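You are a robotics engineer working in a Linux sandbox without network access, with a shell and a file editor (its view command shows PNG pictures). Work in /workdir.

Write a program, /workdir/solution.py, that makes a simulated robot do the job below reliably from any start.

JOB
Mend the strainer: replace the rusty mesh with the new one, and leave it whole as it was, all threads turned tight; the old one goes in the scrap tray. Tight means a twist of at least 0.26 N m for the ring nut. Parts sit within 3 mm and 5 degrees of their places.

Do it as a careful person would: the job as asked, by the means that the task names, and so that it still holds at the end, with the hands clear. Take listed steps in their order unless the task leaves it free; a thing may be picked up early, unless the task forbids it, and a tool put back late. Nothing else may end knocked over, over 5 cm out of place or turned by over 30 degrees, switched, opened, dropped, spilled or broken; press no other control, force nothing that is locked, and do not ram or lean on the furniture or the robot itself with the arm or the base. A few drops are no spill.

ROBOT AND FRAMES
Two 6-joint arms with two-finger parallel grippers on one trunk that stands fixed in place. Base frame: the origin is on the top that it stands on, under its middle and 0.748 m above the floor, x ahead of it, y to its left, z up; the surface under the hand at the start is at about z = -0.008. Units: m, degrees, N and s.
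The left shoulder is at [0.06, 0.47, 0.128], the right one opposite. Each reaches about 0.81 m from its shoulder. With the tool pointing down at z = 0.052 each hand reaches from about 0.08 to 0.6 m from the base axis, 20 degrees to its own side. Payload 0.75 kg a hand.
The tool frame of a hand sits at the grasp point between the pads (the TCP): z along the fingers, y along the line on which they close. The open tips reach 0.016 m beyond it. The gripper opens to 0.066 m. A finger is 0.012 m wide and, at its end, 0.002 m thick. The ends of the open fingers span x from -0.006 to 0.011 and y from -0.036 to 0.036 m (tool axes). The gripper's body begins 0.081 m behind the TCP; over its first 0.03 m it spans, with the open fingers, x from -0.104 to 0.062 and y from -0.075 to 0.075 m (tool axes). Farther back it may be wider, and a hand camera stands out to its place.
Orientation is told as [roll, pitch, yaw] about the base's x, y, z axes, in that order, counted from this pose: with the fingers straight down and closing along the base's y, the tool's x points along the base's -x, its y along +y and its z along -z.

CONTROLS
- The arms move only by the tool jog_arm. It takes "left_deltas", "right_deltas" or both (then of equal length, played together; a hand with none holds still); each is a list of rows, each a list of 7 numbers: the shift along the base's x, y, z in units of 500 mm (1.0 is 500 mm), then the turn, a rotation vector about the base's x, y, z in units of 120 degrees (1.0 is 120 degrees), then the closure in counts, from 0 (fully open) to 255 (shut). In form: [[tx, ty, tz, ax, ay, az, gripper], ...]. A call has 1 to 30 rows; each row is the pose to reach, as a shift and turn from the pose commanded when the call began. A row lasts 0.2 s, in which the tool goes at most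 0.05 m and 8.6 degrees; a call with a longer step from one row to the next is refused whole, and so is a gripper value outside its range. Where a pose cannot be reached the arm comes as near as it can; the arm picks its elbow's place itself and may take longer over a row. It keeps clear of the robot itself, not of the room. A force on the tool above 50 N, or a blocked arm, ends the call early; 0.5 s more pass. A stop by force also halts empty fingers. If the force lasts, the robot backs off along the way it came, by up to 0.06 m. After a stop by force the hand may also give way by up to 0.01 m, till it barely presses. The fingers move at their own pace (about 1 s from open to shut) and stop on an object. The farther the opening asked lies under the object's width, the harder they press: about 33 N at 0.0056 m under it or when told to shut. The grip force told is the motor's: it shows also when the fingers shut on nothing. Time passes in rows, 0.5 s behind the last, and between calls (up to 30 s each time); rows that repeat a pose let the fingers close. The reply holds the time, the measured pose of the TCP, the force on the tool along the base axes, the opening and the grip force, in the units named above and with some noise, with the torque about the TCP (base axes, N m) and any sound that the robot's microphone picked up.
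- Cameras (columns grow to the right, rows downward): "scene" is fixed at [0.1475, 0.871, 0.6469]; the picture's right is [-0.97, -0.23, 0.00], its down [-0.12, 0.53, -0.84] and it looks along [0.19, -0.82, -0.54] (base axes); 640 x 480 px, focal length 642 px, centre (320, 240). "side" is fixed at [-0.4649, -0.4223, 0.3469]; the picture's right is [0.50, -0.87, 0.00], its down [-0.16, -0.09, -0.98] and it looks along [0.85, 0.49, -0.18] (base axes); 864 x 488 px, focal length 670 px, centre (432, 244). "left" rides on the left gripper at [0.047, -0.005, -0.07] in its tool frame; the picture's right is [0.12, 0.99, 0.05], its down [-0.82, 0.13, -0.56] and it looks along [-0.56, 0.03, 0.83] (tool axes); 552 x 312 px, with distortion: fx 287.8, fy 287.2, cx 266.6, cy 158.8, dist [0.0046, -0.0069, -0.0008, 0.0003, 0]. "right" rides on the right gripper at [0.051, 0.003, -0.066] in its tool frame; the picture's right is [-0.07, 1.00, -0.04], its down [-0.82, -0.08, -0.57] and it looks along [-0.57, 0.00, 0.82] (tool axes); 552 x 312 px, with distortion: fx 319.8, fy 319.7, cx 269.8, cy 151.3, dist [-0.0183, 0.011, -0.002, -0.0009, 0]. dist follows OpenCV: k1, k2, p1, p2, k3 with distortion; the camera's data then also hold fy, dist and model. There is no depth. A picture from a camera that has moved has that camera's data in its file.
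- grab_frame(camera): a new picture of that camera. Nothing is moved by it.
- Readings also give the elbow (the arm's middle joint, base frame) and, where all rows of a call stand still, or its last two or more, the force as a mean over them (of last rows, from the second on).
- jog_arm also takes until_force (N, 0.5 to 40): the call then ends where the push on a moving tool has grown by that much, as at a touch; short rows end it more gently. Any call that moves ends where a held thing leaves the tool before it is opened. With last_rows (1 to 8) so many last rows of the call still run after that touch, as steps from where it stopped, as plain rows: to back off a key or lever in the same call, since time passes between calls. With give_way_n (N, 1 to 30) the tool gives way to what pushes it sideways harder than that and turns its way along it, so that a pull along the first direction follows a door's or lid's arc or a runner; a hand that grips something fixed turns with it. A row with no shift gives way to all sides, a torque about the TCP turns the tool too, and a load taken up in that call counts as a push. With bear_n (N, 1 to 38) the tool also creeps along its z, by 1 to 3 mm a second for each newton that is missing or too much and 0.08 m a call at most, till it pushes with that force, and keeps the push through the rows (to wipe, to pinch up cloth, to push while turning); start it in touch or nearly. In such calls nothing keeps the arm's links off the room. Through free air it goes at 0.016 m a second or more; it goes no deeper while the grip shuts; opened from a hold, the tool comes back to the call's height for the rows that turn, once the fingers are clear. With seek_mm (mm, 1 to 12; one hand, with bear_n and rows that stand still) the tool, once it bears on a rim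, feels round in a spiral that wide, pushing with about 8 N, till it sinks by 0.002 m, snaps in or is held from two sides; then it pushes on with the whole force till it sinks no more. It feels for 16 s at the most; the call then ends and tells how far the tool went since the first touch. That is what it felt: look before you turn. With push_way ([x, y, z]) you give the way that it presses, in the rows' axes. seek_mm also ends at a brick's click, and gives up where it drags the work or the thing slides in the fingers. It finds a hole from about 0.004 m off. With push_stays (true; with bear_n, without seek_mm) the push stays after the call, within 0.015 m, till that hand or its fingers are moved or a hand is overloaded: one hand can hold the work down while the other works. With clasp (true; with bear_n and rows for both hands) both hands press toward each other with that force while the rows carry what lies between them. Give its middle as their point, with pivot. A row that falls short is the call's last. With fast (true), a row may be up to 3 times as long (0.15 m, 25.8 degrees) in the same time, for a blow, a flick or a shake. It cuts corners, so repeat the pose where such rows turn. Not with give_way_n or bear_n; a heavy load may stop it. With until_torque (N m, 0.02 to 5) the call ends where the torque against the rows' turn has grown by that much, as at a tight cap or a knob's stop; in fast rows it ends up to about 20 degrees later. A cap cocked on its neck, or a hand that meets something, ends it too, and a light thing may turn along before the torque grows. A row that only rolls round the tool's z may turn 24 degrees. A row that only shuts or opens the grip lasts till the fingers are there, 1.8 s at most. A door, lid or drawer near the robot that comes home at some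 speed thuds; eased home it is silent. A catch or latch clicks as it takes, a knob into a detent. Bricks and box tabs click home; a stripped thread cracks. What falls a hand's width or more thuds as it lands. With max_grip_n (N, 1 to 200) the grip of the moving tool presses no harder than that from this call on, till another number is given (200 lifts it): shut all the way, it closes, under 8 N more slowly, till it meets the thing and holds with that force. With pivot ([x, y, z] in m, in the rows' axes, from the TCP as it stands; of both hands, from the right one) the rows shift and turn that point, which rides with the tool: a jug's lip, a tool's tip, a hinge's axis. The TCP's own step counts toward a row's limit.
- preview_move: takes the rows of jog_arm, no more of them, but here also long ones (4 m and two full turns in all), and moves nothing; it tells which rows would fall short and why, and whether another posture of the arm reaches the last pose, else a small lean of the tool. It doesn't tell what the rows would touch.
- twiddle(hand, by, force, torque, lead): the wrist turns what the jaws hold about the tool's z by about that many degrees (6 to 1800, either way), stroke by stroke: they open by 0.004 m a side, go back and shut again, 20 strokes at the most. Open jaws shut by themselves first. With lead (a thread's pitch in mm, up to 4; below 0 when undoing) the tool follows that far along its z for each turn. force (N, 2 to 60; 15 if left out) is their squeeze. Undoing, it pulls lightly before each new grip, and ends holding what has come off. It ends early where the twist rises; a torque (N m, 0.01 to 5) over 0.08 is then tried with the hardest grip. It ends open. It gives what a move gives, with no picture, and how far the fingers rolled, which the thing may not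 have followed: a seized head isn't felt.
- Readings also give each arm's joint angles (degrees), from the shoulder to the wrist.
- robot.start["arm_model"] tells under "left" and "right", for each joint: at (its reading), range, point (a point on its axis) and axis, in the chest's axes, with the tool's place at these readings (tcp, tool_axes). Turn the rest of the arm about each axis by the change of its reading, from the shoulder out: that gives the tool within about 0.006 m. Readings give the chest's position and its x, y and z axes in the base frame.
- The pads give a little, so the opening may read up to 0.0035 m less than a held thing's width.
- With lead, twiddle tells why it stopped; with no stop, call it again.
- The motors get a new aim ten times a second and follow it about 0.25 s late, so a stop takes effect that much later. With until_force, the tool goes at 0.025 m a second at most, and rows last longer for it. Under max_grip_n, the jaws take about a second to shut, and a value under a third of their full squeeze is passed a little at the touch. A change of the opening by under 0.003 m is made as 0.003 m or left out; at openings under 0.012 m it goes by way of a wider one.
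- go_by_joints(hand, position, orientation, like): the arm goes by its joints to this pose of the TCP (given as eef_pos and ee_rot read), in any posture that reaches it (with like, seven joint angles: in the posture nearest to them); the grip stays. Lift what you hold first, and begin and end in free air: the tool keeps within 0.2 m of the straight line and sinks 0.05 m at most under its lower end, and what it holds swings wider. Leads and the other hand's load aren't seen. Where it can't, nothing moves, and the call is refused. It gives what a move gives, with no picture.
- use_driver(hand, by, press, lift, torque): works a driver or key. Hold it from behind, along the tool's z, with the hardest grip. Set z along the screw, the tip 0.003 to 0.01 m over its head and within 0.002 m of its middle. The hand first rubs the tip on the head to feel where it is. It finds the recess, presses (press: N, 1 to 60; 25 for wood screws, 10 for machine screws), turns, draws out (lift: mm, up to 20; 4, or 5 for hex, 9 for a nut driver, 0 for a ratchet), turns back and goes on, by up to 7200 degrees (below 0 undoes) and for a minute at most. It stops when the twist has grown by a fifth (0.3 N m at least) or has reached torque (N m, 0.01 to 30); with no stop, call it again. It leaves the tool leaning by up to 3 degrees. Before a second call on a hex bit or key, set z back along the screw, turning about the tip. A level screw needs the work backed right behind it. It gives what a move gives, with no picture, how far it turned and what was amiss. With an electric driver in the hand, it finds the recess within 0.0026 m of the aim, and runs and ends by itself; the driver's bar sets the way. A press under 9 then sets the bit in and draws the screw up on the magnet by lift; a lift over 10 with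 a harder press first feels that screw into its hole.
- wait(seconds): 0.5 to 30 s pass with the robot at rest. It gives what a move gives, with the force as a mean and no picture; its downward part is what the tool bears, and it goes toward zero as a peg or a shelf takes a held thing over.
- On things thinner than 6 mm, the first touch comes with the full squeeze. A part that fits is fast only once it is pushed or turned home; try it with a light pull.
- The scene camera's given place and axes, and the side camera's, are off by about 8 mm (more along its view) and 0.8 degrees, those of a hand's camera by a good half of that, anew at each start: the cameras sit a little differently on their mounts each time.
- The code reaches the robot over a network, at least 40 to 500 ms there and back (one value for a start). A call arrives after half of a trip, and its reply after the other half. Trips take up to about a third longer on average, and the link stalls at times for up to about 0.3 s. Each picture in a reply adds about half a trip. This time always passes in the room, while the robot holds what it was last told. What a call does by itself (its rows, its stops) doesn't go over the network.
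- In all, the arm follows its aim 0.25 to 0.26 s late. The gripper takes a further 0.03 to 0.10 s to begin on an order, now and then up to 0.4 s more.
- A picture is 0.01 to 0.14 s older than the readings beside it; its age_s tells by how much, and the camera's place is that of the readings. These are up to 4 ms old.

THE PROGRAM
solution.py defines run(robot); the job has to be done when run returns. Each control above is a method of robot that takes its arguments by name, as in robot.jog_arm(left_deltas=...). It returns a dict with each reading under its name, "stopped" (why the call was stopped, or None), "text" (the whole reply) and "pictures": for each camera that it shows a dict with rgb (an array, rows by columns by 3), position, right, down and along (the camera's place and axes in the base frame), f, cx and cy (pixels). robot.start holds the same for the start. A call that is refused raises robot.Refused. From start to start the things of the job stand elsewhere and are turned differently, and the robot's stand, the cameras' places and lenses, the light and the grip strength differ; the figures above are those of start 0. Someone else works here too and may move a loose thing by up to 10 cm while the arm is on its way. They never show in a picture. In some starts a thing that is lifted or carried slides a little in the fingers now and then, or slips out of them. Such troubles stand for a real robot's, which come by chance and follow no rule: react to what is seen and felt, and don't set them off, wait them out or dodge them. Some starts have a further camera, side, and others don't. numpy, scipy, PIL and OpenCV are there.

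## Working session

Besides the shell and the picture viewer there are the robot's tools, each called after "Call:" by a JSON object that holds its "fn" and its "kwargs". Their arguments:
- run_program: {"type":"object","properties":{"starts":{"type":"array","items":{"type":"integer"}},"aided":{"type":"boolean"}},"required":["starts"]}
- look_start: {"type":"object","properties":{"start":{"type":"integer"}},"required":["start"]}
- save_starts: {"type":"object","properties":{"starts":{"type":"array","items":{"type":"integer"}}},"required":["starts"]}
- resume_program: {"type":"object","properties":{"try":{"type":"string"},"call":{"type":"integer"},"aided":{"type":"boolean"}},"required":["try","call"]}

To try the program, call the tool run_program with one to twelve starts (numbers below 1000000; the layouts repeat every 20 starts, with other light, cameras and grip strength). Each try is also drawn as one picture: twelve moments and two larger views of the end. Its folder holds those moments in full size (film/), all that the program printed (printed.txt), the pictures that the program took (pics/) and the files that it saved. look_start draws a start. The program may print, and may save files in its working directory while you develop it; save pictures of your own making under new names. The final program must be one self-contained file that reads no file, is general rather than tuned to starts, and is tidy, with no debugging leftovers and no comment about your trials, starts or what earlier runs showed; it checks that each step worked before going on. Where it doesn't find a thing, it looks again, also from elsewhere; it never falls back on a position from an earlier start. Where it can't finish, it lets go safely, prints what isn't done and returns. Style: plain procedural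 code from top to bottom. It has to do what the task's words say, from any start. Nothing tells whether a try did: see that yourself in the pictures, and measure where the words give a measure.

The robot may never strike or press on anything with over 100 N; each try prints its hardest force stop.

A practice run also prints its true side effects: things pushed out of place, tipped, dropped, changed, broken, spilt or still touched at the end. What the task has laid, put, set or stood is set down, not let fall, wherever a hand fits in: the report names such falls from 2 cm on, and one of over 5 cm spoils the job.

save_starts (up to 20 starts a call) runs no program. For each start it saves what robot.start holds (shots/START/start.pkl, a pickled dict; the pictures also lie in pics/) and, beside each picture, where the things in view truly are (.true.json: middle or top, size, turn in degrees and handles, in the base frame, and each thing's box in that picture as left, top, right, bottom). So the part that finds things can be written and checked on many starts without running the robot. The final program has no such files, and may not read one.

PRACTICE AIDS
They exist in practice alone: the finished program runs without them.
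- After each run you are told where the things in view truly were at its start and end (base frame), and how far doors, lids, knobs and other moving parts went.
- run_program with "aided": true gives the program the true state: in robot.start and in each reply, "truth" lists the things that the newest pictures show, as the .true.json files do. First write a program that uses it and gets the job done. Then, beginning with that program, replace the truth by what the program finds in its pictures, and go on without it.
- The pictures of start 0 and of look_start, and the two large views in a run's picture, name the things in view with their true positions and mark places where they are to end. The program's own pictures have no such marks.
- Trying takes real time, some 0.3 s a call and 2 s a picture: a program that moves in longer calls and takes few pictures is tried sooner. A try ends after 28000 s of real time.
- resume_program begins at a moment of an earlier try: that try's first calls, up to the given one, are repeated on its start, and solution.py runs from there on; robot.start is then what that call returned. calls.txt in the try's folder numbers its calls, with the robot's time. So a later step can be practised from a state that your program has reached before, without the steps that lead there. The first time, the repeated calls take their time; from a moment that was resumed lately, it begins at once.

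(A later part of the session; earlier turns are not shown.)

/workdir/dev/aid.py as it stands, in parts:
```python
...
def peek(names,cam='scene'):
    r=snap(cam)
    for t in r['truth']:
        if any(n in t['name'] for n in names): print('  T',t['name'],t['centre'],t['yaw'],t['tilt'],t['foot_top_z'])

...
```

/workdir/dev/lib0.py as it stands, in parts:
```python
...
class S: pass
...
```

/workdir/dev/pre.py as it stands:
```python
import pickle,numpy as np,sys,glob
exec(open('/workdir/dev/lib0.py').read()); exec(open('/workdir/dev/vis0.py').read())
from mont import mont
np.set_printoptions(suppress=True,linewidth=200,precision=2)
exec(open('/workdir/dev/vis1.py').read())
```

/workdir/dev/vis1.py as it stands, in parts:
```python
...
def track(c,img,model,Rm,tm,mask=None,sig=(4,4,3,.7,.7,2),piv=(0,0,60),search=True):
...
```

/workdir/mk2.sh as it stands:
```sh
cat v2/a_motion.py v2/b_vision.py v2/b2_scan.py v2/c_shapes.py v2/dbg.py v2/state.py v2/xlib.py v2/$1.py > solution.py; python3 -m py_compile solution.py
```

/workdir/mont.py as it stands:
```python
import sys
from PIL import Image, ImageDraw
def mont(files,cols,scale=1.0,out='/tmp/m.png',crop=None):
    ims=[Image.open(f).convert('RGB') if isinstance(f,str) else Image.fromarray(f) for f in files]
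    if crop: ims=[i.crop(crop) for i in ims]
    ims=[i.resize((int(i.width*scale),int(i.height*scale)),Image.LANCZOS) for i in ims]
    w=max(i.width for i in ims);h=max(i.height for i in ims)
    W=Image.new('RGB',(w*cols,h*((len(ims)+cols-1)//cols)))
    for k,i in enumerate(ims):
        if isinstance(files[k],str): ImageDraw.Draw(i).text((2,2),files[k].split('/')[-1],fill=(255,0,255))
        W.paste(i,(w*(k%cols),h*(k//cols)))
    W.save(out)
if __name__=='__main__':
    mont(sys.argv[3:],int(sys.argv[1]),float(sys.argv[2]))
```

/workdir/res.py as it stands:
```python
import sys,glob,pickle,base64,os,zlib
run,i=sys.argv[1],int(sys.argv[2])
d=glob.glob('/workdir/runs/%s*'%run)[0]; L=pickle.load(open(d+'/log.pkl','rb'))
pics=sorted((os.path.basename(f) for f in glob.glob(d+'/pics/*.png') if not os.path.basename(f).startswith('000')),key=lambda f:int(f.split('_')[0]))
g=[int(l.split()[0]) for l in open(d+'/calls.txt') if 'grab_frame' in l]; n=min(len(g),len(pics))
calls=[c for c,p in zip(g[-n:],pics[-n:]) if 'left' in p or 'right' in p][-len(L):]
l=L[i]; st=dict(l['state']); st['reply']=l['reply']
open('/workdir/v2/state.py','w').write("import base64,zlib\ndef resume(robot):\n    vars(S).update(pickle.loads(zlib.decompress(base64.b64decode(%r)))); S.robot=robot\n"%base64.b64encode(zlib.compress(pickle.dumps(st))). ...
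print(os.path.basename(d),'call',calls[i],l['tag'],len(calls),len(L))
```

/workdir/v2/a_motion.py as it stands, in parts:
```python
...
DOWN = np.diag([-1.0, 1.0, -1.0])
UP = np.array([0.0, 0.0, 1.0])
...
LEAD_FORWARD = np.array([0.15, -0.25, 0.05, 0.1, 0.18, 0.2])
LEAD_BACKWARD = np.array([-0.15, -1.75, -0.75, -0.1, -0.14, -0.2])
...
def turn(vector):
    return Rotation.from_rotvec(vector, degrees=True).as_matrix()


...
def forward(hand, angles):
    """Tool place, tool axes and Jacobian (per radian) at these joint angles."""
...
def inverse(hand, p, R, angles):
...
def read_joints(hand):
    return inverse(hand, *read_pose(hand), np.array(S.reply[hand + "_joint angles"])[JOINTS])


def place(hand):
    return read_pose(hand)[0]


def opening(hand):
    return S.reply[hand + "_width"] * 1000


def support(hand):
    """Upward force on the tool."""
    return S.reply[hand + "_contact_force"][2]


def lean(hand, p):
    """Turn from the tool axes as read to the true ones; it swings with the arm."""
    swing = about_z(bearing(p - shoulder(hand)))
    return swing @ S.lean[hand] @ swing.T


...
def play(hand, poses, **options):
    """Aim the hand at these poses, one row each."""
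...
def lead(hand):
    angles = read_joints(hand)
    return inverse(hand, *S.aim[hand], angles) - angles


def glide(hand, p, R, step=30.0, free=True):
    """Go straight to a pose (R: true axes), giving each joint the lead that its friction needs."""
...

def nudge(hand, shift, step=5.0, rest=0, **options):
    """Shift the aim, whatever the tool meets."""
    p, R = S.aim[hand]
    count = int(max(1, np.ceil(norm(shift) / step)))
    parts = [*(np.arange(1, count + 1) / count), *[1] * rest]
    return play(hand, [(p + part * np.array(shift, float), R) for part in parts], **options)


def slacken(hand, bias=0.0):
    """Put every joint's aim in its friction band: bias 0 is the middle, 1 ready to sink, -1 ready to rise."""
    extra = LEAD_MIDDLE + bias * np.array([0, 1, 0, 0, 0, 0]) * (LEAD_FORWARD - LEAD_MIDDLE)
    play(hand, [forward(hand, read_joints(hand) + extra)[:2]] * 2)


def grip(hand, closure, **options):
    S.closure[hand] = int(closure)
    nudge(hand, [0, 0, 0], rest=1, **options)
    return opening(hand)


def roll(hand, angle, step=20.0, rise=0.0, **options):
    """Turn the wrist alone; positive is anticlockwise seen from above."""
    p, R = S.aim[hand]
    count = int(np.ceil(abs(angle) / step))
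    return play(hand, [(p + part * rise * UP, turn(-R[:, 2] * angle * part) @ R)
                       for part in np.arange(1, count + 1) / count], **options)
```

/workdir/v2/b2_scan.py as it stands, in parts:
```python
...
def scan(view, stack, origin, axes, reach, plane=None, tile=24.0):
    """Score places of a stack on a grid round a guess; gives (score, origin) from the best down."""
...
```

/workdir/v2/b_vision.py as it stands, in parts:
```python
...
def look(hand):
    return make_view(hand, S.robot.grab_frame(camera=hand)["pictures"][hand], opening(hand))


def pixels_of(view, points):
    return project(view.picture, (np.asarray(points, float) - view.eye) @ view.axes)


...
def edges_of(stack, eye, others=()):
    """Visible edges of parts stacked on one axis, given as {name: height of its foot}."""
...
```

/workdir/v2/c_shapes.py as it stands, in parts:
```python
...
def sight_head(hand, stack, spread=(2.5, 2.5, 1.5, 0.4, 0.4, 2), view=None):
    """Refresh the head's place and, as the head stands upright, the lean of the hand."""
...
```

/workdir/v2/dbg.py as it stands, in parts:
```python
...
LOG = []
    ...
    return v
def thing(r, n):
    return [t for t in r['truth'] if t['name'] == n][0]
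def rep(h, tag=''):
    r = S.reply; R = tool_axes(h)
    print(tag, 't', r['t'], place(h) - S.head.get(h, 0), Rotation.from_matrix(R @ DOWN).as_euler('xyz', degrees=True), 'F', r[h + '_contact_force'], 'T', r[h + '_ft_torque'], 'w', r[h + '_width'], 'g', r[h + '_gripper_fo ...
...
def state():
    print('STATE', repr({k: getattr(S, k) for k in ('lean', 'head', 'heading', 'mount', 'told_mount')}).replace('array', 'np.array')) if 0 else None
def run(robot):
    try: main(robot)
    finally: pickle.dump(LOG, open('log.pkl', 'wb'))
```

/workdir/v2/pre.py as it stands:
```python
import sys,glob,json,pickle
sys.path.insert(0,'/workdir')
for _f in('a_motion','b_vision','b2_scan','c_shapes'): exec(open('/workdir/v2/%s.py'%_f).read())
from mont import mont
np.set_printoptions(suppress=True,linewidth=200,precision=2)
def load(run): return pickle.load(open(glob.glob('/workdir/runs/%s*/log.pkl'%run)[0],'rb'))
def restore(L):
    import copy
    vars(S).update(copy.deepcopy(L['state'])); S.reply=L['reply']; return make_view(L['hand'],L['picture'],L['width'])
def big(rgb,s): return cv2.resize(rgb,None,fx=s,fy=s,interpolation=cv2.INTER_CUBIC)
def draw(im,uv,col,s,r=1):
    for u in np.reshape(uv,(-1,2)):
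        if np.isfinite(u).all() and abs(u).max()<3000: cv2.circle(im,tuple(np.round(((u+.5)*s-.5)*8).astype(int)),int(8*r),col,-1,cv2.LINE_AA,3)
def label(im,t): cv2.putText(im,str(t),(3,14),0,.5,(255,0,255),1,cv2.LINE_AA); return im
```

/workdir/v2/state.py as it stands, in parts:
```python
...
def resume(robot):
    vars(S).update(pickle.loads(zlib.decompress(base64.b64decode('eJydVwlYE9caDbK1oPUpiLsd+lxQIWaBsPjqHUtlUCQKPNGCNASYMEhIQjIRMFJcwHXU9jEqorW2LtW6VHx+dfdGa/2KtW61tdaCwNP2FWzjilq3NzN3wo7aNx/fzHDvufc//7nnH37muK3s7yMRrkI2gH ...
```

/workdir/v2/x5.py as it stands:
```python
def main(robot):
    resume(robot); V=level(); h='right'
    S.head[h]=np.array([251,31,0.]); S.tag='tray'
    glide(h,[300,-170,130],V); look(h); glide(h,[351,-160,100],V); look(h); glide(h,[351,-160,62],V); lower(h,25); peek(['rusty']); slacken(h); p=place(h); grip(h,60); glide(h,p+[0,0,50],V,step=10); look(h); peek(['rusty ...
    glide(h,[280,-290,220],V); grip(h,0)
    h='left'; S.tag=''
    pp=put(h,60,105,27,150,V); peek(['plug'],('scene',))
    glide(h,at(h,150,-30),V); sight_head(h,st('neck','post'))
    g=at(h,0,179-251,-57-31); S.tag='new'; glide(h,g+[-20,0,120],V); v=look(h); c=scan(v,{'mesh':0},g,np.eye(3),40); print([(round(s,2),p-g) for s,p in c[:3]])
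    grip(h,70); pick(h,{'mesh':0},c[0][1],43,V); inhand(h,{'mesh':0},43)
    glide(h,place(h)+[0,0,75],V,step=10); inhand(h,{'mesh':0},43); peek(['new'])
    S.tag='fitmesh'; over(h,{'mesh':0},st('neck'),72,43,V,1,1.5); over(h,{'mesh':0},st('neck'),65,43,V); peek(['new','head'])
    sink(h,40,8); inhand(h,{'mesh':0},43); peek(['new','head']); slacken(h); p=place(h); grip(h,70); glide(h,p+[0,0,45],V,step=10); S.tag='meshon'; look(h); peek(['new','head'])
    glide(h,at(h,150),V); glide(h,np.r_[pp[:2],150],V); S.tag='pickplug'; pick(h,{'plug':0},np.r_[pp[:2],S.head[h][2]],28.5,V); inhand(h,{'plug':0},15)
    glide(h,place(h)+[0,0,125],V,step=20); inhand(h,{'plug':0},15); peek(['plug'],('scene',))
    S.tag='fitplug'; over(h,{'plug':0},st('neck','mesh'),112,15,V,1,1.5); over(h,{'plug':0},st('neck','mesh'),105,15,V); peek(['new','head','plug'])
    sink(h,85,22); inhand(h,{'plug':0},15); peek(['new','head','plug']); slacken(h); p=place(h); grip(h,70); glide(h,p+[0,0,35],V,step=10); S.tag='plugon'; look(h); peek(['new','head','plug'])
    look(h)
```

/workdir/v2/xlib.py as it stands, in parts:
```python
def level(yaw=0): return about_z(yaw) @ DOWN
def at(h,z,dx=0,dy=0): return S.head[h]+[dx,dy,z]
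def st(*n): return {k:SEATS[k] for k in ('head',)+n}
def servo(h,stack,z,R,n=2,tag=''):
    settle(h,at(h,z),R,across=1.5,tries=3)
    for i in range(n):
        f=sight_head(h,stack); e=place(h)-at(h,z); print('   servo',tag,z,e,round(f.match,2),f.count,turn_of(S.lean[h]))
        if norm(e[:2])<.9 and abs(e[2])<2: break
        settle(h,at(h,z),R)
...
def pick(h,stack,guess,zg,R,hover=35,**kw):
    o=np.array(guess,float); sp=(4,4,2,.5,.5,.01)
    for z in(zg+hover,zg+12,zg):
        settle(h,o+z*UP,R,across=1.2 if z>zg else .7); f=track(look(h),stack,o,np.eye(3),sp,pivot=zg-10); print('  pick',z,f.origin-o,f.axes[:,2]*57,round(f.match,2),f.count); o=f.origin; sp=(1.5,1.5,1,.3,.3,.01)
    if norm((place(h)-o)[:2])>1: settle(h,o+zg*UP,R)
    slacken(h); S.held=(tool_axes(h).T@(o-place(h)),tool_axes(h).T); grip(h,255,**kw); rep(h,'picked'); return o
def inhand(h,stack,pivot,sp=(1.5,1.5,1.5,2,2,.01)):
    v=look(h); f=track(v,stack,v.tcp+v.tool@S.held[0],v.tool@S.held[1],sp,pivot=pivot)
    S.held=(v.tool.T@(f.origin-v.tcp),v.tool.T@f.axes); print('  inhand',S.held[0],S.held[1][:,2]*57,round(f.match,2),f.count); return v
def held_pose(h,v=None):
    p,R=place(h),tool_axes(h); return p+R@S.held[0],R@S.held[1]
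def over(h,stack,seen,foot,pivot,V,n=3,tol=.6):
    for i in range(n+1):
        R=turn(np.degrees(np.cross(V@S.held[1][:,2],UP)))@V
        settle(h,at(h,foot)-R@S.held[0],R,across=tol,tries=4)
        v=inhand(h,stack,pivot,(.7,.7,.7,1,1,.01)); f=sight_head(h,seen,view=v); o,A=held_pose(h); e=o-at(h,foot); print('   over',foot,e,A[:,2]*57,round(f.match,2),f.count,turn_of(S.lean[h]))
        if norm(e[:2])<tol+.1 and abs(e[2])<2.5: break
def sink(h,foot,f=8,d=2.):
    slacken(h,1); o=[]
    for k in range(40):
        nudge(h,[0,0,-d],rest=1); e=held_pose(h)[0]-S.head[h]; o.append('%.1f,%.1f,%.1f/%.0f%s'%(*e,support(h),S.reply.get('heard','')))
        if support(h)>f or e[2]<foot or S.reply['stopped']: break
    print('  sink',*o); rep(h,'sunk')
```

```bash
cd /workdir; cat > /tmp/t.py <<'EOF'
exec(open('/workdir/v2/pre.py').read())
L=load('018'); print([(i,l['tag']) for i,l in enumerate(L)])
ims=[]
for l in [l for l in L if l['tag']=='pickplug'][:4]+[l for l in L if l['tag'] in('put','letgo')][:2]:
    v=restore(l); o=S.head['left']+[66,105,1]
    f=track(v,{'plug':0},o,np.eye(3),(3,3,.1,.3,.3,.01),pivot=15); print(f.origin-o,f.match,v.tcp-o)
    c=pixels_of(v,f.origin+[0,0,12]).astype(int); s=6
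    im=big(v.picture['rgb'],s); im=(255*(im/255.)**.6).astype(np.uint8); pts,_=edges_of({'plug':0},(v.eye-f.origin)@f.axes); draw(im,pixels_of(v,pts@f.axes.T+f.origin),(255,255,0),s,1.5); ims.append(im[max(0,c[1]-55)*s:(c[1]+55)*s,(c[0]-50)*s:(c[0]+50)*s])
mont(ims,3)
EOF
rm -f /tmp/m.png; python3 /tmp/t.py
```

```text
[(0, 'tray'), (1, 'tray'), (2, 'tray'), (3, 'carry'), (4, 'put'), (5, 'letgo'), (6, 'putup'), (7, 'puthigh'), (8, ''), (9, 'new'), (10, 'new'), (11, 'new'), (12, 'new'), (13, 'new'), (14, 'new'), (15, 'fitmesh'), (16, 'fitmesh'), (17, 'fitmesh'), (18, 'fitmesh'), (19, 'fitmesh'), (20, 'meshon'), (21, 'pickplug'), (22, 'pickplug'), (23, 'pickplug'), (24, 'pickplug'), (25, 'pickplug'), (26, 'fitplug'), (27, 'fitplug'), (28, 'fitplug'), (29, 'plugon'), (30, 'plugon')]
[-3.12 -1.87 -0.03] 0.359375 [-0.83 -1.3  61.72]
[-2.6  -0.88 -0.  ] 0.515625 [ 0.17 -0.51 31.56]
[-2.72 -0.79 -0.02] 0.609375 [ 1.52  0.66 21.06]
[-2.83  0.07 -0.04] 0.5957446808510638 [ 0.07  0.05 24.45]
[-3.57 -1.95  0.01] 0.7647058823529411 [-1.44 -1.81 27.44]
[-3.47 -2.03 -0.01] 0.484375 [-1.53 -1.96 27.34]
```

View /tmp/m.png

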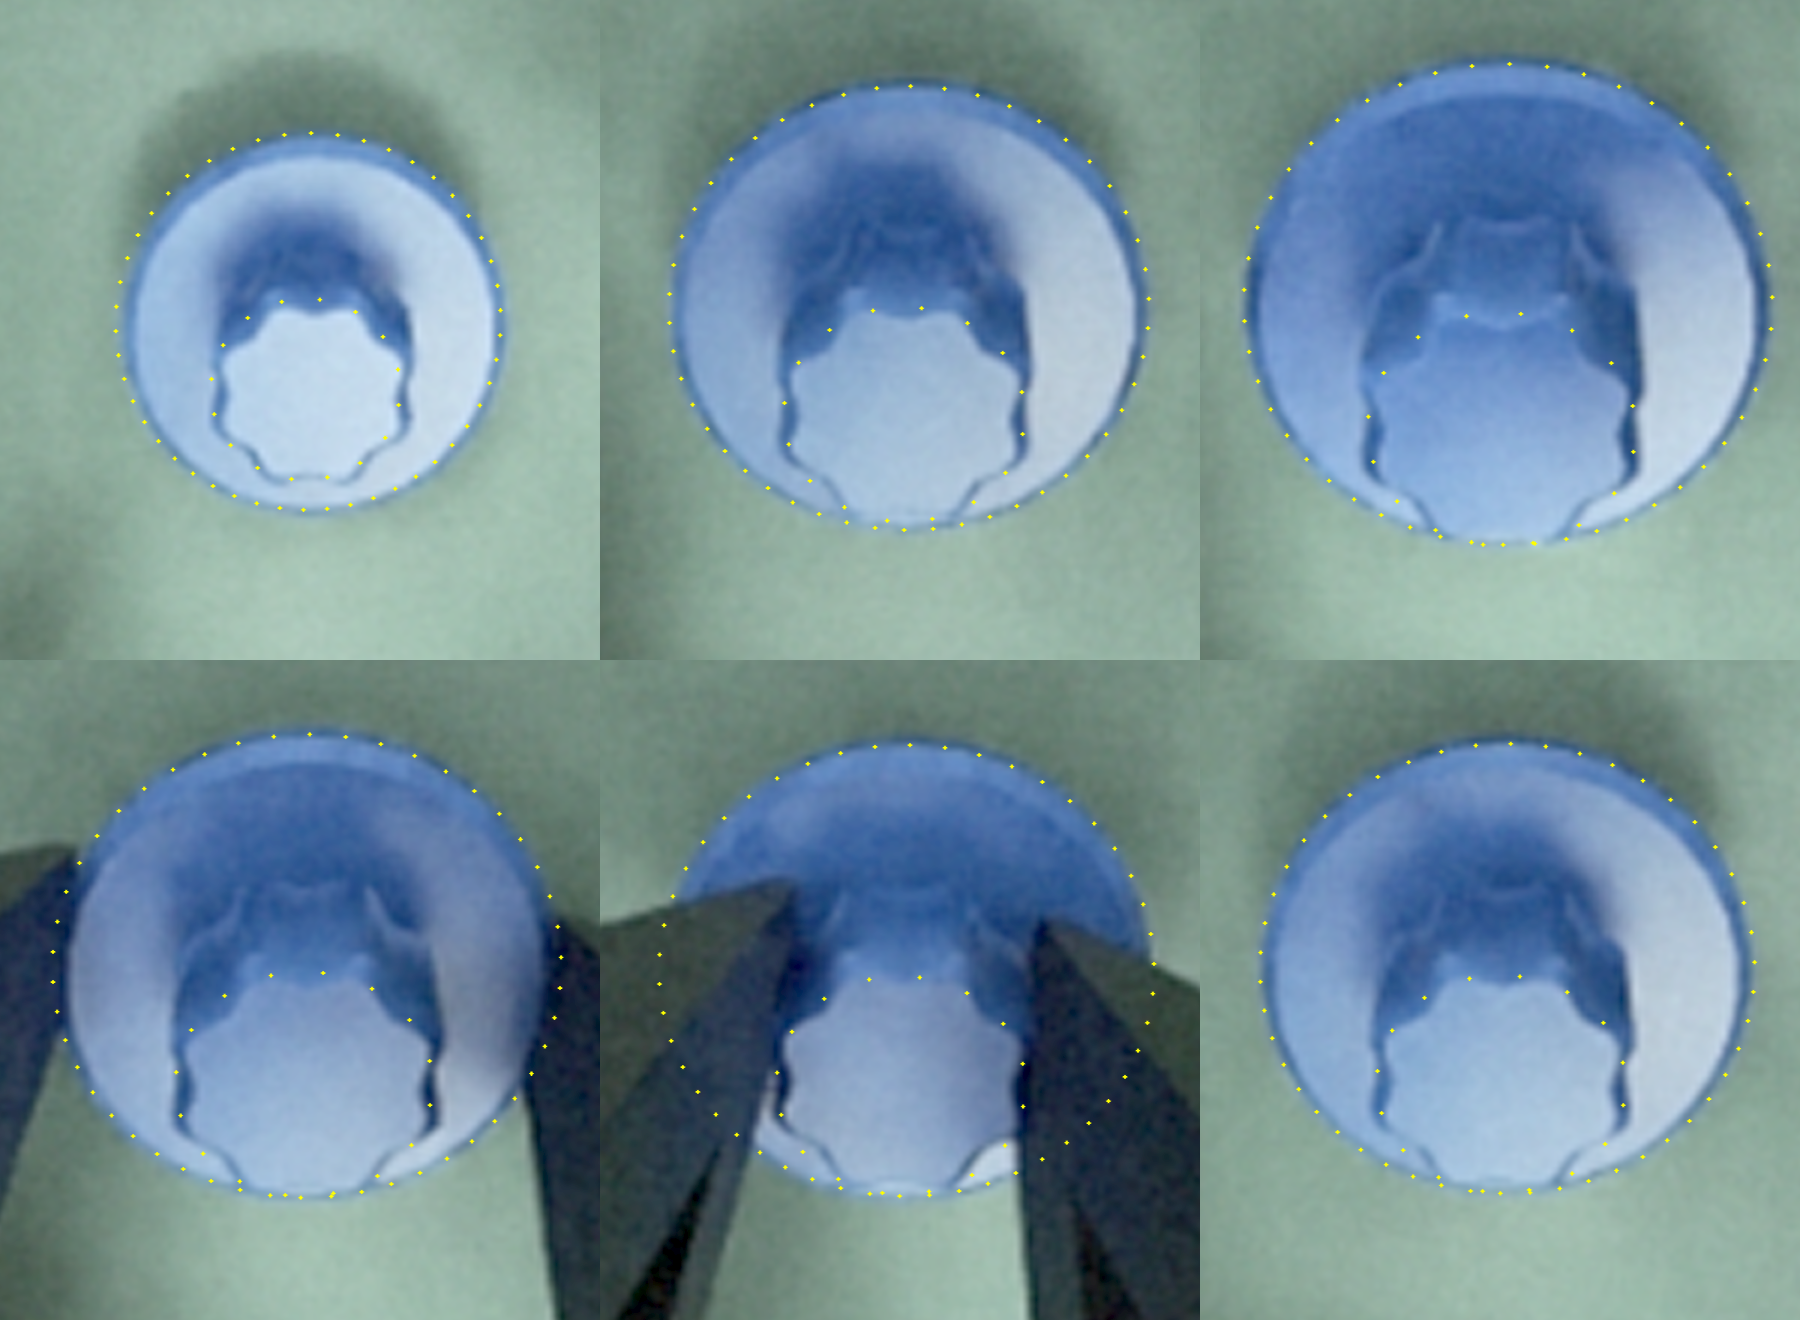

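```bash
cd /workdir; python3 res.py 018 -1
python3 - <<'EOF'
s=open('v2/a_motion.py').read()
s=s.replace('''def nudge(hand''','''def creep(hand, p, R, loaded):
    """One short step toward a pose; under load the shoulder and elbow keep what they push with."""
    angles, extra = read_joints(hand), lead(hand)
    run = inverse(hand, p, lean(hand, p).T @ R, angles) - angles
    fresh = np.where(run > 0.08, np.clip(extra, LEAD_FORWARD, LEAD_FORWARD + 0.6), extra)
    fresh = np.where(run < -0.08, np.clip(extra, LEAD_BACKWARD - 0.6, LEAD_BACKWARD), fresh)
    if loaded:
        fresh[1:3] = extra[1:3]
    return play(hand, [forward(hand, angles + run + fresh)[:2]] * 2)


def nudge(hand''')
open('v2/a_motion.py','w').write(s)
s=open('v2/xlib.py').read()
s=s[:s.index('def sink')]+'''def sink(h,foot,f=8,d=2.,V=DOWN,spot=None):
    R=turn(np.degrees(np.cross(V@S.held[1][:,2],UP)))@V; spot=(at(h,foot)-R@S.held[0])[:2] if spot is None else spot; o=[]
    for k in range(60):
        creep(h,np.r_[spot,place(h)[2]-d],R,support(h)>5); e=held_pose(h)[0]-S.head[h]; o.append('%.1f,%.1f,%.1f/%.0f%s'%(*e,support(h),S.reply.get('heard','')))
        if support(h)>f or e[2]<foot or S.reply['stopped']: break
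    print('  sink',*o); rep(h,'sunk')
'''
open('v2/xlib.py','w').write(s)
EOF
cat > v2/x6.py <<'EOF'
def main(robot):
    resume(robot); V=level(); h='left'; grip(h,0); K={'bowl':0,'ring':0}
    glide(h,at(h,160),V); g=at(h,0,10,174); S.tag='pickbowl'; glide(h,g+[-20,0,160],V); v=look(h); c=scan(v,K,g,np.eye(3),40); print([(round(s,2),p-g) for s,p in c[:3]])
    pick(h,K,c[0][1],70,V,hover=55); inhand(h,{'bowl':0},70)
    glide(h,place(h)+[0,0,140],V,step=15); K={'bowl':0,'ring':-3}; inhand(h,K,70); peek(['bowl','ring'],('scene',))
    S.tag='fitbowl'; over(h,K,st(),128,70,V,1,1.5); over(h,K,st(),122,70,V); peek(['bowl','ring','head'])
    sink(h,70,8,5); over(h,K,st(),68,70,V); peek(['bowl','ring','head']); sink(h,40,12,2); inhand(h,{'bowl':0},70); peek(['bowl','ring','head'])
    slacken(h); grip(h,0); S.tag='bowlon'; sight_head(h,st('bowl')); peek(['bowl','ring','head'])
    K=dict(st('bowl'),ring=53); servo(h,K,100,V); servo(h,K,82,V,3); slacken(h); roll(h,100); S.tag='screw'; look(h)
    for k in range(4):
        grip(h,255); rep(h,'grip'); nudge(h,[0,0,-6],rest=1); rep(h,'down')
        for j in range(6):
            roll(h,-45,step=15); print('    ',round(lead(h)[5],2),S.reply[h+'_ft_torque'][2],round(support(h)),round(place(h)[2]-S.head[h][2],1),S.reply.get('heard',''))
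            if abs(lead(h)[5])>1.5: break
        peek(['ring','head'])
        if abs(lead(h)[5])>1.5: look(h); return
        slacken(h); grip(h,0); roll(h,270); look(h)
EOF
sh mk2.sh x6
```

```text
Traceback (most recent call last):
  File "/workdir/res.py", line 9, in <module>
    print(os.path.basename(d),'call',calls[i],l['tag'],len(calls),len(L))
                                     ~~~~~^^^
IndexError: list index out of range
```

```bash
cd /workdir; cat > res.py <<'EOF'
import sys,glob,pickle,base64,os,zlib
run,i=sys.argv[1],int(sys.argv[2])
d=glob.glob('/workdir/runs/%s*'%run)[0]; L=pickle.load(open(d+'/log.pkl','rb'))
l=L[i]; st=dict(l['state']); st['reply']=l['reply']
c=[x.split() for x in open(d+'/calls.txt')]; c=min((x for x in c if x[0].isdigit()),key=lambda x:abs(float(x[1])-l['reply']['t']))
open('/workdir/v2/state.py','w').write("import base64,zlib\ndef resume(robot):\n    vars(S).update(pickle.loads(zlib.decompress(base64.b64decode(%r)))); S.robot=robot\n"%base64.b64encode(zlib.compress(pickle.dumps(st))).decode())
print(os.path.basename(d),'call',c,l['tag'],l['reply']['t'],len(L))
EOF
python3 res.py 018 -1; sh mk2.sh x6
```

```text
018_start0 call ['473', '554.9', 's', 'jog_arm'] plugon 554.9 31
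```

Call:
{"fn": "resume_program", "kwargs": {"try": "018_start0", "call": 473, "aided": true}}

```text
start 0: the program ran to its end; ended at 730 s after 146 calls; force stops 1, the hardest at 63 N; side effects: none; picture: runs/019_start0/film.png
truly, at the start (base frame, m): new mesh middle [0.179, -0.057, 0.028], turned 170.0 degrees; swirl plug middle [0.251, 0.028, 0.104], turned -91.0 degrees; strainer bowl middle [0.251, 0.028, 0.098], turned -91.0 degrees; ring nut middle [0.251, 0.028, 0.057], turned -91.0 degrees; drain knob middle [0.251, 0.028, 0.142], turned -91.0 degrees; rusty mesh middle [0.251, 0.028, 0.074], turned -91.0 degrees; scrap top [0.351, -0.157, 0.004], turned 83.0 degrees; strainer head middle [0.251, 0.028, 0.03], turned -91.0 degrees; strainer board middle [0.312, 0.033, -0.004], turned -95.0 degrees; scrap tray middle [0.351, -0.157, 0.011], turned 83.0 degrees; teal t-shirt middle [0.581, -0.168, 0.024], its own corners (two of the hem, then the upper outer ends) [[0.66, -0.171, -0.006], [0.587, -0.172, -0.006], [0.541, -0.065, -0.007], [0.628, -0.249, -0.007]], the middle of its top edge [0.499, -0.137, -0.003], 20% lying open; strainer leaflet middle [0.627, 0.222, 0.125], turned -100.0 degrees
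truly, at the end (base frame, m): new mesh middle [0.248, 0.029, 0.074], turned 156.0 degrees; swirl plug middle [0.249, 0.028, 0.104], turned -95.0 degrees; strainer bowl middle [0.248, 0.028, 0.098], turned -89.0 degrees; ring nut middle [0.248, 0.029, 0.057], turned -178.0 degrees; drain knob middle [0.358, 0.199, 0.008], turned -91.0 degrees; rusty mesh middle [0.353, -0.153, 0.032], turned 83.0 degrees; scrap top [0.351, -0.157, 0.004], turned 83.0 degrees; strainer head middle [0.248, 0.029, 0.03], turned -95.0 degrees; strainer board middle [0.312, 0.033, -0.004], turned -95.0 degrees; scrap tray middle [0.351, -0.157, 0.011], turned 83.0 degrees; folded teal t-shirt middle [0.517, -0.446, 0.028], turned 85.0 degrees; folded teal t-shirt middle [0.516, -0.441, 0.006], turned 84.0 degrees; linen tray middle [0.517, -0.443, -0.002], turned 85.0 degrees; teal t-shirt middle [0.581, -0.168, 0.024], its own corners (two of the hem, then the upper outer ends) [[0.66, -0.171, -0.006], [0.587, -0.172, -0.006], [0.541, -0.065, -0.007], [0.628, -0.249, -0.007]], the middle of its top edge [0.499, -0.137, -0.003], 20% lying open; strainer leaflet middle [0.627, 0.222, 0.125], turned -100.0 degrees
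 strainer bowl [0.252, 0.03, 0.098] -84.0 0 [0.05, 0.146]
    T ring nut [0.251, 0.031, 0.063] -178.0 0 [0.053, 0.072]
    T strainer head [0.251, 0.031, 0.03] -89.0 0 [0.0, 0.06]
    T strainer bowl [0.251, 0.03, 0.098] -84.0 0 [0.05, 0.145]
    T ring nut [0.251, 0.03, 0.063] -178.0 0 [0.053, 0.072]
    T strainer head [0.251, 0.03, 0.03] -89.0 0 [0.0, 0.06]
   servo  100 [ 0.4  0.2 -1.7] 0.58 318 [ 1.7 -4.   0. ]
   servo  82 [-0.2 -1.2 -0.2] 0.62 221 [ 1.9 -3.8  0. ]
   servo  82 [ 0.1 -0.9  2.1] 0.58 240 [ 1.9 -3.9  0. ]
   servo  82 [0.5 0.1 0.6] 0.66 228 [ 1.9 -4.   0. ]
grip t 657.0 [-0.4 -0.3 81.7] [-0.1  0.3 99.5] F [0.4, 1.0, 0.3] T [-0.04, 0.14, -0.01] w 0.0555 g 33.3  
down t 658.4 [-0.3 -0.3 81.6] [-0.1  0.5 99.6] F [0.1, 1.9, 10.8] T [0.18, 0.21, -0.02] w 0.0555 g 32.7  
     -0.94 0.02 10 81.4 
     -0.46 0.02 1 81.2 
     -0.64 0.05 -1 81.0 
     -0.79 0.06 0 80.8 
     -0.79 0.05 0 80.3 
     -1.11 0.06 1 80.1 
    T ring nut [0.251, 0.03, 0.061] -88.0 0 [0.052, 0.071]
    T strainer head [0.251, 0.03, 0.03] -89.0 0 [0.0, 0.061]
grip t 675.2 [-0.3 -0.9 80. ] [ -0.5   0.6 100.4] F [1.1, -2.7, 1.1] T [0.07, 0.0, 0.01] w 0.0552 g 32.9  
down t 676.6 [-0.3 -0.9 79.9] [ -0.5   0.9 100.4] F [1.8, 0.6, 9.8] T [0.19, 0.17, -0.02] w 0.0552 g 33.3  
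     -0.78 0.04 8 79.5 
     -0.58 0.06 10 79.4 
     -0.62 0.0 3 79.2 
     -0.42 0.04 0 79.0 
     -0.92 0.07 0 78.7 
     -0.93 0.06 1 78.5 
    T ring nut [0.25, 0.03, 0.06] 2.0 0 [0.05, 0.07]
    T strainer head [0.25, 0.03, 0.031] -90.0 0 [0.0, 0.061]
grip t 693.9 [-1.7 -0.2 78.4] [ -0.8   0.5 100.9] F [0.6, 0.7, 1.2] T [0.03, 0.11, 0.04] w 0.0555 g 32.8  
down t 695.3 [-1.7 -0.2 78.3] [ -0.8   0.6 101. ] F [-0.4, 3.0, 11.6] T [0.16, 0.2, 0.05] w 0.0555 g 32.9  
     -0.94 0.07 4 78.1 
     -0.62 0.05 0 77.9 
     -0.68 0.06 0 77.5 
     -0.89 0.06 1 77.5 
     -1.0 0.04 2 77.5 
     -0.57 0.04 0 77.0 
    T ring nut [0.25, 0.029, 0.059] 92.0 0 [0.049, 0.068]
    T strainer head [0.25, 0.029, 0.031] -93.0 0 [0.0, 0.061]
grip t 712.9 [-2.8 -0.8 76.8] [ -0.9   0.7 101.2] F [0.3, -1.0, -0.1] T [0.03, 0.23, 0.03] w 0.0555 g 32.7  
down t 714.3 [-2.7 -0.8 76.7] [ -1.    0.9 101.3] F [-1.2, 2.1, 10.6] T [0.19, 0.23, 0.06] w 0.0555 g 32.8  
     -0.79 0.04 2 76.4 
     -0.55 0.03 10 76.3 
     -0.54 0.07 0 76.1 
     -1.0 0.04 4 76.2 
     -0.71 0.07 2 76.3 
     -0.98 0.03 0 75.5 
    T ring nut [0.248, 0.028, 0.057] -178.0 0 [0.047, 0.067]
    T strainer head [0.248, 0.028, 0.031] -95.0 0 [0.0, 0.061]
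```

```bash
cd /workdir; head -48 runs/019_start0/printed.txt
```

```text
[(0.29, array([ 0. , -1.3,  0. ])), (0.1, array([-12.6,  -1.8,   0. ])), (0.07, array([28.7,  0.7,  0. ]))]
  pick 125 [ 0.  -1.4  0.3] [ 0.   0.8 57. ] 0.62 171
  pick 82 [0.1 0.8 0.7] [ 0.2  0.7 57. ] 0.6 172
  pick 70 [0.3 0.3 0.1] [ 0.2  0.7 57. ] 0.67 169
picked t 581.8 [  8.4 171.9  71.7] [-0.   0.1 -0.1] F [-1.7, 1.1, 0.5] T [-0.01, -0.03, 0.02] w 0.0381 g 32.8  
  inhand [-2.4 -0.2 70.4] [  0.4  -0.1 -57. ] 0.64 78
  inhand [-2.   0.4 70.8] [  0.   -0.6 -57. ] 0.64 163
    T strainer bowl [0.266, 0.204, 0.187] -88.0 1 [0.139, 0.235]
    T ring nut [0.266, 0.204, 0.146] 178.0 1 [0.135, 0.156]
  inhand [-1.8  0.4 70.8] [ -0.1  -0.5 -57. ] 0.64 163
   over 128 [ 0.7 -0.4 -3.4] [-0.2 -0.1 57. ] 0.55 188 [ 1.5 -3.7  0. ]
  inhand [-1.9  0.4 70.8] [ -0.   -0.5 -57. ] 0.66 163
   over 128 [ 0.1 -1.1 -0.1] [ 0.   0.2 57. ] 0.59 189 [ 1.6 -3.7  0. ]
  inhand [-2.1  0.3 70.7] [  0.1  -0.5 -57. ] 0.63 163
   over 122 [-0.1 -0.1 -0.6] [ 0.2 -0.3 57. ] 0.56 190 [ 1.6 -3.6  0. ]
    T strainer bowl [0.251, 0.031, 0.168] -88.0 1 [0.12, 0.216]
    T ring nut [0.251, 0.031, 0.127] 178.0 1 [0.117, 0.137]
    T strainer head [0.251, 0.031, 0.03] -89.0 0 [0.0, 0.06]
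  sink 0.2,-0.5,113.2/0 0.0,-0.8,106.2/0 -0.2,0.2,99.0/0 -0.2,0.4,92.1/-0 0.2,-1.2,90.0/1 -0.2,0.4,82.8/-0 -1.8,-1.0,78.2/1 -2.1,-0.3,73.0/1 0.1,-1.2,66.9/1
sunk t 610.0 [ -1.9  -0.8 137.6] [-0.6  0.1 -0.1] F [1.3, -1.3, 0.9] T [0.1, 0.1, 0.0] w 0.0381 g 32.5  
  inhand [-2.   0.4 70.7] [  0.   -0.5 -57. ] 0.59 163
   over 68 [ 0.7 -0.9 -1.3] [-0.2  0.4 57. ] 0.66 183 [ 1.6 -3.8  0. ]
  inhand [-2.3  0.3 70.8] [  0.2  -0.4 -57. ] 0.56 162
   over 68 [-0.1  0.   0.1] [ 0.1  0.2 57. ] 0.59 185 [ 1.5 -4.1  0. ]
    T strainer bowl [0.251, 0.03, 0.116] -88.0 1 [0.068, 0.164]
    T ring nut [0.251, 0.03, 0.074] 178.0 1 [0.065, 0.084]
    T strainer head [0.251, 0.031, 0.03] -89.0 0 [0.0, 0.06]
  sink -0.4,-0.6,64.9/0 -0.0,-1.1,63.6/0 0.0,0.1,60.3/0 -0.7,1.1,59.3/0 -1.3,-1.0,55.7/1 0.3,-0.9,54.0/1 -0.1,-0.3,51.4/4 0.1,-0.7,51.3/9 0.2,-0.7,51.3/7 0.1,-0.7,51.1/6 0.1,-0.8,51.1/10 -0.5,-0.3,50.6/17
sunk t 632.5 [ -2.6   0.2 121.4] [-0.6  0.1 -0.3] F [-0.2, -0.7, 17.2] T [0.03, -0.09, -0.04] w 0.0375 g 30.3  
  inhand [-2.2 -0.5 70.5] [ -0.2   0.2 -57. ] 0.63 78
    T strainer bowl [0.252, 0.03, 0.098] -84.0 0 [0.05, 0.146]
    T ring nut [0.251, 0.031, 0.063] -178.0 0 [0.053, 0.072]
    T strainer head [0.251, 0.031, 0.03] -89.0 0 [0.0, 0.06]
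    T strainer bowl [0.251, 0.03, 0.098] -84.0 0 [0.05, 0.145]
    T ring nut [0.251, 0.03, 0.063] -178.0 0 [0.053, 0.072]
    T strainer head [0.251, 0.03, 0.03] -89.0 0 [0.0, 0.06]
   servo  100 [ 0.4  0.2 -1.7] 0.58 318 [ 1.7 -4.   0. ]
   servo  82 [-0.2 -1.2 -0.2] 0.62 221 [ 1.9 -3.8  0. ]
   servo  82 [ 0.1 -0.9  2.1] 0.58 240 [ 1.9 -3.9  0. ]
   servo  82 [0.5 0.1 0.6] 0.66 228 [ 1.9 -4.   0. ]
grip t 657.0 [-0.4 -0.3 81.7] [-0.1  0.3 99.5] F [0.4, 1.0, 0.3] T [-0.04, 0.14, -0.01] w 0.0555 g 33.3  
down t 658.4 [-0.3 -0.3 81.6] [-0.1  0.5 99.6] F [0.1, 1.9, 10.8] T [0.18, 0.21, -0.02] w 0.0555 g 32.7  
     -0.94 0.02 10 81.4 
     -0.46 0.02 1 81.2 
     -0.64 0.05 -1 81.0 
     -0.79 0.06 0 80.8 
     -0.79 0.05 0 80.3 
     -1.11 0.06 1 80.1 
```

```bash
cd /workdir; python3 - <<'EOF'
s=open('v2/dbg.py').read()
s=s.replace('def thing(','''MOVES = []
_play = play
def play(hand, poses, **options):
    q0, l0 = read_joints(hand), lead(hand)
    ok = _play(hand, poses, **options)
    import sys
    MOVES.append(dict(hand=hand, q0=q0, l0=l0, q1=read_joints(hand), l1=lead(hand), n=len(poses), t=S.reply['t'], F=S.reply[hand + '_contact_force'], T=S.reply[hand + '_ft_torque'], by=sys._getframe(1).f_code.co_name, up=sys._getframe(2).f_code.co_name, w=opening(hand), heard=S.reply.get('heard'), stopped=S.reply['stopped'], p=place(hand)))
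    if S.reply['stopped'] or S.reply.get('heard'): print('   !!', S.reply['t'], hand, S.reply['stopped'], S.reply.get('heard'))
    return ok
def thing(''').replace("finally: pickle.dump(LOG, open('log.pkl', 'wb'))","finally: pickle.dump(LOG, open('log.pkl', 'wb')); pickle.dump(MOVES, open('moves.pkl', 'wb'))")
open('v2/dbg.py','w').write(s)
EOF
python3 res.py 019 -1
cat > v2/x7.py <<'EOF'
def tq(h):
    nudge(h,[0,0,0],rest=3); return S.reply[h+'_ft_torque'][2]
def yaws():
    r=S.robot.grab_frame(camera='side'); return thing(r,'ring nut')['yaw'],thing(r,'strainer head')['yaw'],thing(r,'strainer head')['centre'][:2]
def main(robot):
    resume(robot); V=level(); h='left'
    grip(h,255); rep(h,'grip')
    for j in range(25):
        roll(h,-8,step=4); T=S.reply[h+'_ft_torque'][2]; print('  a ',round(read_joints(h)[5],1),round(lead(h)[5],2),T,round(support(h)),S.reply.get('heard',''),yaws() if j%2 else '')
        if T>.2: break
    for j in range(12):
        roll(h,-2); T=S.reply[h+'_ft_torque'][2]; print('  b ',round(read_joints(h)[5],1),round(lead(h)[5],2),T,tq(h),round(support(h)),S.reply.get('heard',''),yaws())
        if T>.55: break
    print(S.reply['text']); look(h)
    nudge(h,[0,0,-12],rest=1); rep(h)
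    for j in range(8):
        roll(h,-2); T=S.reply[h+'_ft_torque'][2]; print('  c ',round(read_joints(h)[5],1),round(lead(h)[5],2),T,tq(h),round(support(h)),S.reply.get('heard',''),yaws())
        if T>.65: break
    look(h)
    for j in range(14):
        roll(h,2); T=S.reply[h+'_ft_torque'][2]; print('  d ',round(read_joints(h)[5],1),round(lead(h)[5],2),T,round(support(h)),S.reply.get('heard',''),yaws() if j%2 else '')
EOF
sh mk2.sh x7
```

```text
019_start0 call ['618', '729.0', 's', 'jog_arm'] screw 729.0 22
```

Call:
{"fn": "resume_program", "kwargs": {"try": "019_start0", "call": 618, "aided": true}}

```text
start 0: the program ran to its end; ended at 806 s after 83 calls; force stops 0; side effects: wf nut is still touched; picture: runs/020_start0/film.png
truly, at the start (base frame, m): new mesh middle [0.179, -0.057, 0.028], turned 170.0 degrees; swirl plug middle [0.251, 0.028, 0.104], turned -91.0 degrees; strainer bowl middle [0.251, 0.028, 0.098], turned -91.0 degrees; ring nut middle [0.251, 0.028, 0.057], turned -91.0 degrees; drain knob middle [0.251, 0.028, 0.142], turned -91.0 degrees; rusty mesh middle [0.251, 0.028, 0.074], turned -91.0 degrees; scrap top [0.351, -0.157, 0.004], turned 83.0 degrees; strainer head middle [0.251, 0.028, 0.03], turned -91.0 degrees; strainer board middle [0.312, 0.033, -0.004], turned -95.0 degrees; scrap tray middle [0.351, -0.157, 0.011], turned 83.0 degrees; teal t-shirt middle [0.581, -0.168, 0.024], its own corners (two of the hem, then the upper outer ends) [[0.66, -0.171, -0.006], [0.587, -0.172, -0.006], [0.541, -0.065, -0.007], [0.628, -0.249, -0.007]], the middle of its top edge [0.499, -0.137, -0.003], 20% lying open; strainer leaflet middle [0.627, 0.222, 0.125], turned -100.0 degrees
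truly, at the end (base frame, m): new mesh middle [0.252, 0.027, 0.074], turned 135.0 degrees; swirl plug middle [0.252, 0.026, 0.104], turned -115.0 degrees; strainer bowl middle [0.252, 0.026, 0.098], turned -110.0 degrees; ring nut middle [0.252, 0.027, 0.056], turned 88.0 degrees; drain knob middle [0.358, 0.198, 0.008], turned -91.0 degrees; rusty mesh middle [0.352, -0.153, 0.032], turned 83.0 degrees; scrap top [0.351, -0.158, 0.004], turned 83.0 degrees; strainer head middle [0.252, 0.027, 0.03], turned -116.0 degrees; strainer board middle [0.312, 0.033, -0.004], turned -95.0 degrees; scrap tray middle [0.351, -0.158, 0.011], turned 83.0 degrees; folded teal t-shirt middle [0.517, -0.446, 0.028], turned 85.0 degrees; folded teal t-shirt middle [0.516, -0.441, 0.006], turned 84.0 degrees; linen tray middle [0.517, -0.443, -0.002], turned 85.0 degrees; teal t-shirt middle [0.581, -0.168, 0.024], its own corners (two of the hem, then the upper outer ends) [[0.66, -0.171, -0.006], [0.587, -0.172, -0.006], [0.541, -0.065, -0.007], [0.628, -0.249, -0.007]], the middle of its top edge [0.499, -0.137, -0.003], 20% lying open; strainer leaflet middle [0.627, 0.222, 0.125], turned -100.0 degrees
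0, -95.0, [0.248, 0.029])
  a  95.6 -0.62 0.03 0  
  a  87.7 -0.78 0.07 2  (102.0, -95.0, [0.248, 0.029])
  a  80.1 -1.2 0.25 0  
  b  78.1 -1.11 0.25 0.21 0  (93.0, -98.0, [0.25, 0.029])
  b  76.3 -1.33 0.3 0.22 -1  (91.0, -100.0, [0.251, 0.029])
  b  73.7 -0.71 0.21 0.15 -2  (88.0, -102.0, [0.251, 0.029])
  b  71.9 -0.94 0.17 0.1 0  (87.0, -104.0, [0.251, 0.029])
  b  69.8 -0.84 0.16 0.13 0  (84.0, -106.0, [0.251, 0.029])
  b  67.8 -0.81 0.13 0.15 0  (82.0, -108.0, [0.251, 0.029])
  b  65.4 -0.44 0.09 0.07 0  (80.0, -110.0, [0.251, 0.029])
  b  64.6 -1.62 0.29 0.25 -1  (79.0, -111.0, [0.251, 0.029])
  b  62.6 -1.69 0.37 0.29 1  (77.0, -112.0, [0.251, 0.029])
  b  60.7 -1.76 0.43 0.36 1  (75.0, -112.0, [0.251, 0.028])
  b  59.1 -2.17 0.48 0.29 -1  (73.0, -114.0, [0.251, 0.028])
  b  57.0 -2.08 0.49 0.42 1  (71.0, -115.0, [0.251, 0.028])
t: 781.0
left_eef_pos: [0.2552, 0.041, 0.0745]
left_ee_rot: [1.2, 2.5, -7.7]
left_contact_force: [2.5, -2.6, 0.7]
left_mean force: [2.29, -2.13, 1.84]
left_ft_torque: [-0.32, 0.03, 0.42]
left_width: 0.0549
left_gripper_force: 32.6
left_joint angles: [64.9, 28.1, 0.0, 79.5, 1.6, 74.8, 56.7]
left_elbow: [0.1421, 0.2951, 0.3649]
right_eef_pos: [0.2774, -0.2898, 0.2249]
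right_ee_rot: [-0.1, 0.0, 0.1]
right_contact_force: [2.9, 3.3, 1.2]
right_mean force: [2.26, 1.59, 0.37]
right_ft_torque: [0.06, -0.04, 0.01]
right_width: 0.066
right_gripper_force: 0.0
right_joint angles: [39.7, -14.5, 0.0, 106.1, 0.0, 88.4, 39.5]
right_elbow: [0.0469, -0.4811, 0.4331]
left joints allow a turn about the tool's z of: [230.0, -120.0]
chest position: [-0.0, -0.0001, 0.1279]
chest axes: [[1.0, 0.0, 0.0], [0.0, 1.0, 0.0], [0.0, 0.0, 1.0]]
stops so far: 1, the hardest at 63 N
 t 783.4 [-1.6 -2.  74.4] [-1.2 -1.5 -8.4] F [0.6, 0.9, 14.4] T [0.38, 0.1, 0.43] w 0.0549 g 32.4  
  c  55.3 -2.43 0.62 0.51 13  (70.0, -115.0, [0.252, 0.027])
  c  53.8 -2.93 0.66 0.58 13  (68.0, -116.0, [0.252, 0.027])
  d  53.2 -0.25 0.11 11  
  d  53.3 1.65 -0.36 10  (68.0, -116.0, [0.252, 0.027])
  d  54.9 1.98 -0.32 10  
  d  56.9 2.05 -0.41 13  (68.0, -116.0, [0.252, 0.027])
  d  58.3 2.56 -0.48 12  
  d  60.5 2.36 -0.52 12  (70.0, -116.0, [0.252, 0.027])
  d  63.0 1.94 -0.48 11  
  d  65.0 1.89 -0.35 12  (74.0, -116.0, [0.252, 0.027])
  d  67.6 1.34 -0.26 9  
  d  69.8 1.07 -0.21 8  (79.0, -116.0, [0.252, 0.027])
  d  72.0 0.91 -0.09 7  
  d  74.1 0.75 -0.07 5  (83.0, -116.0, [0.252, 0.027])
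  d  76.3 0.56 -0.1 6  
  d  78.5 0.4 -0.05 4  (88.0, -116.0, [0.252, 0.027])
```

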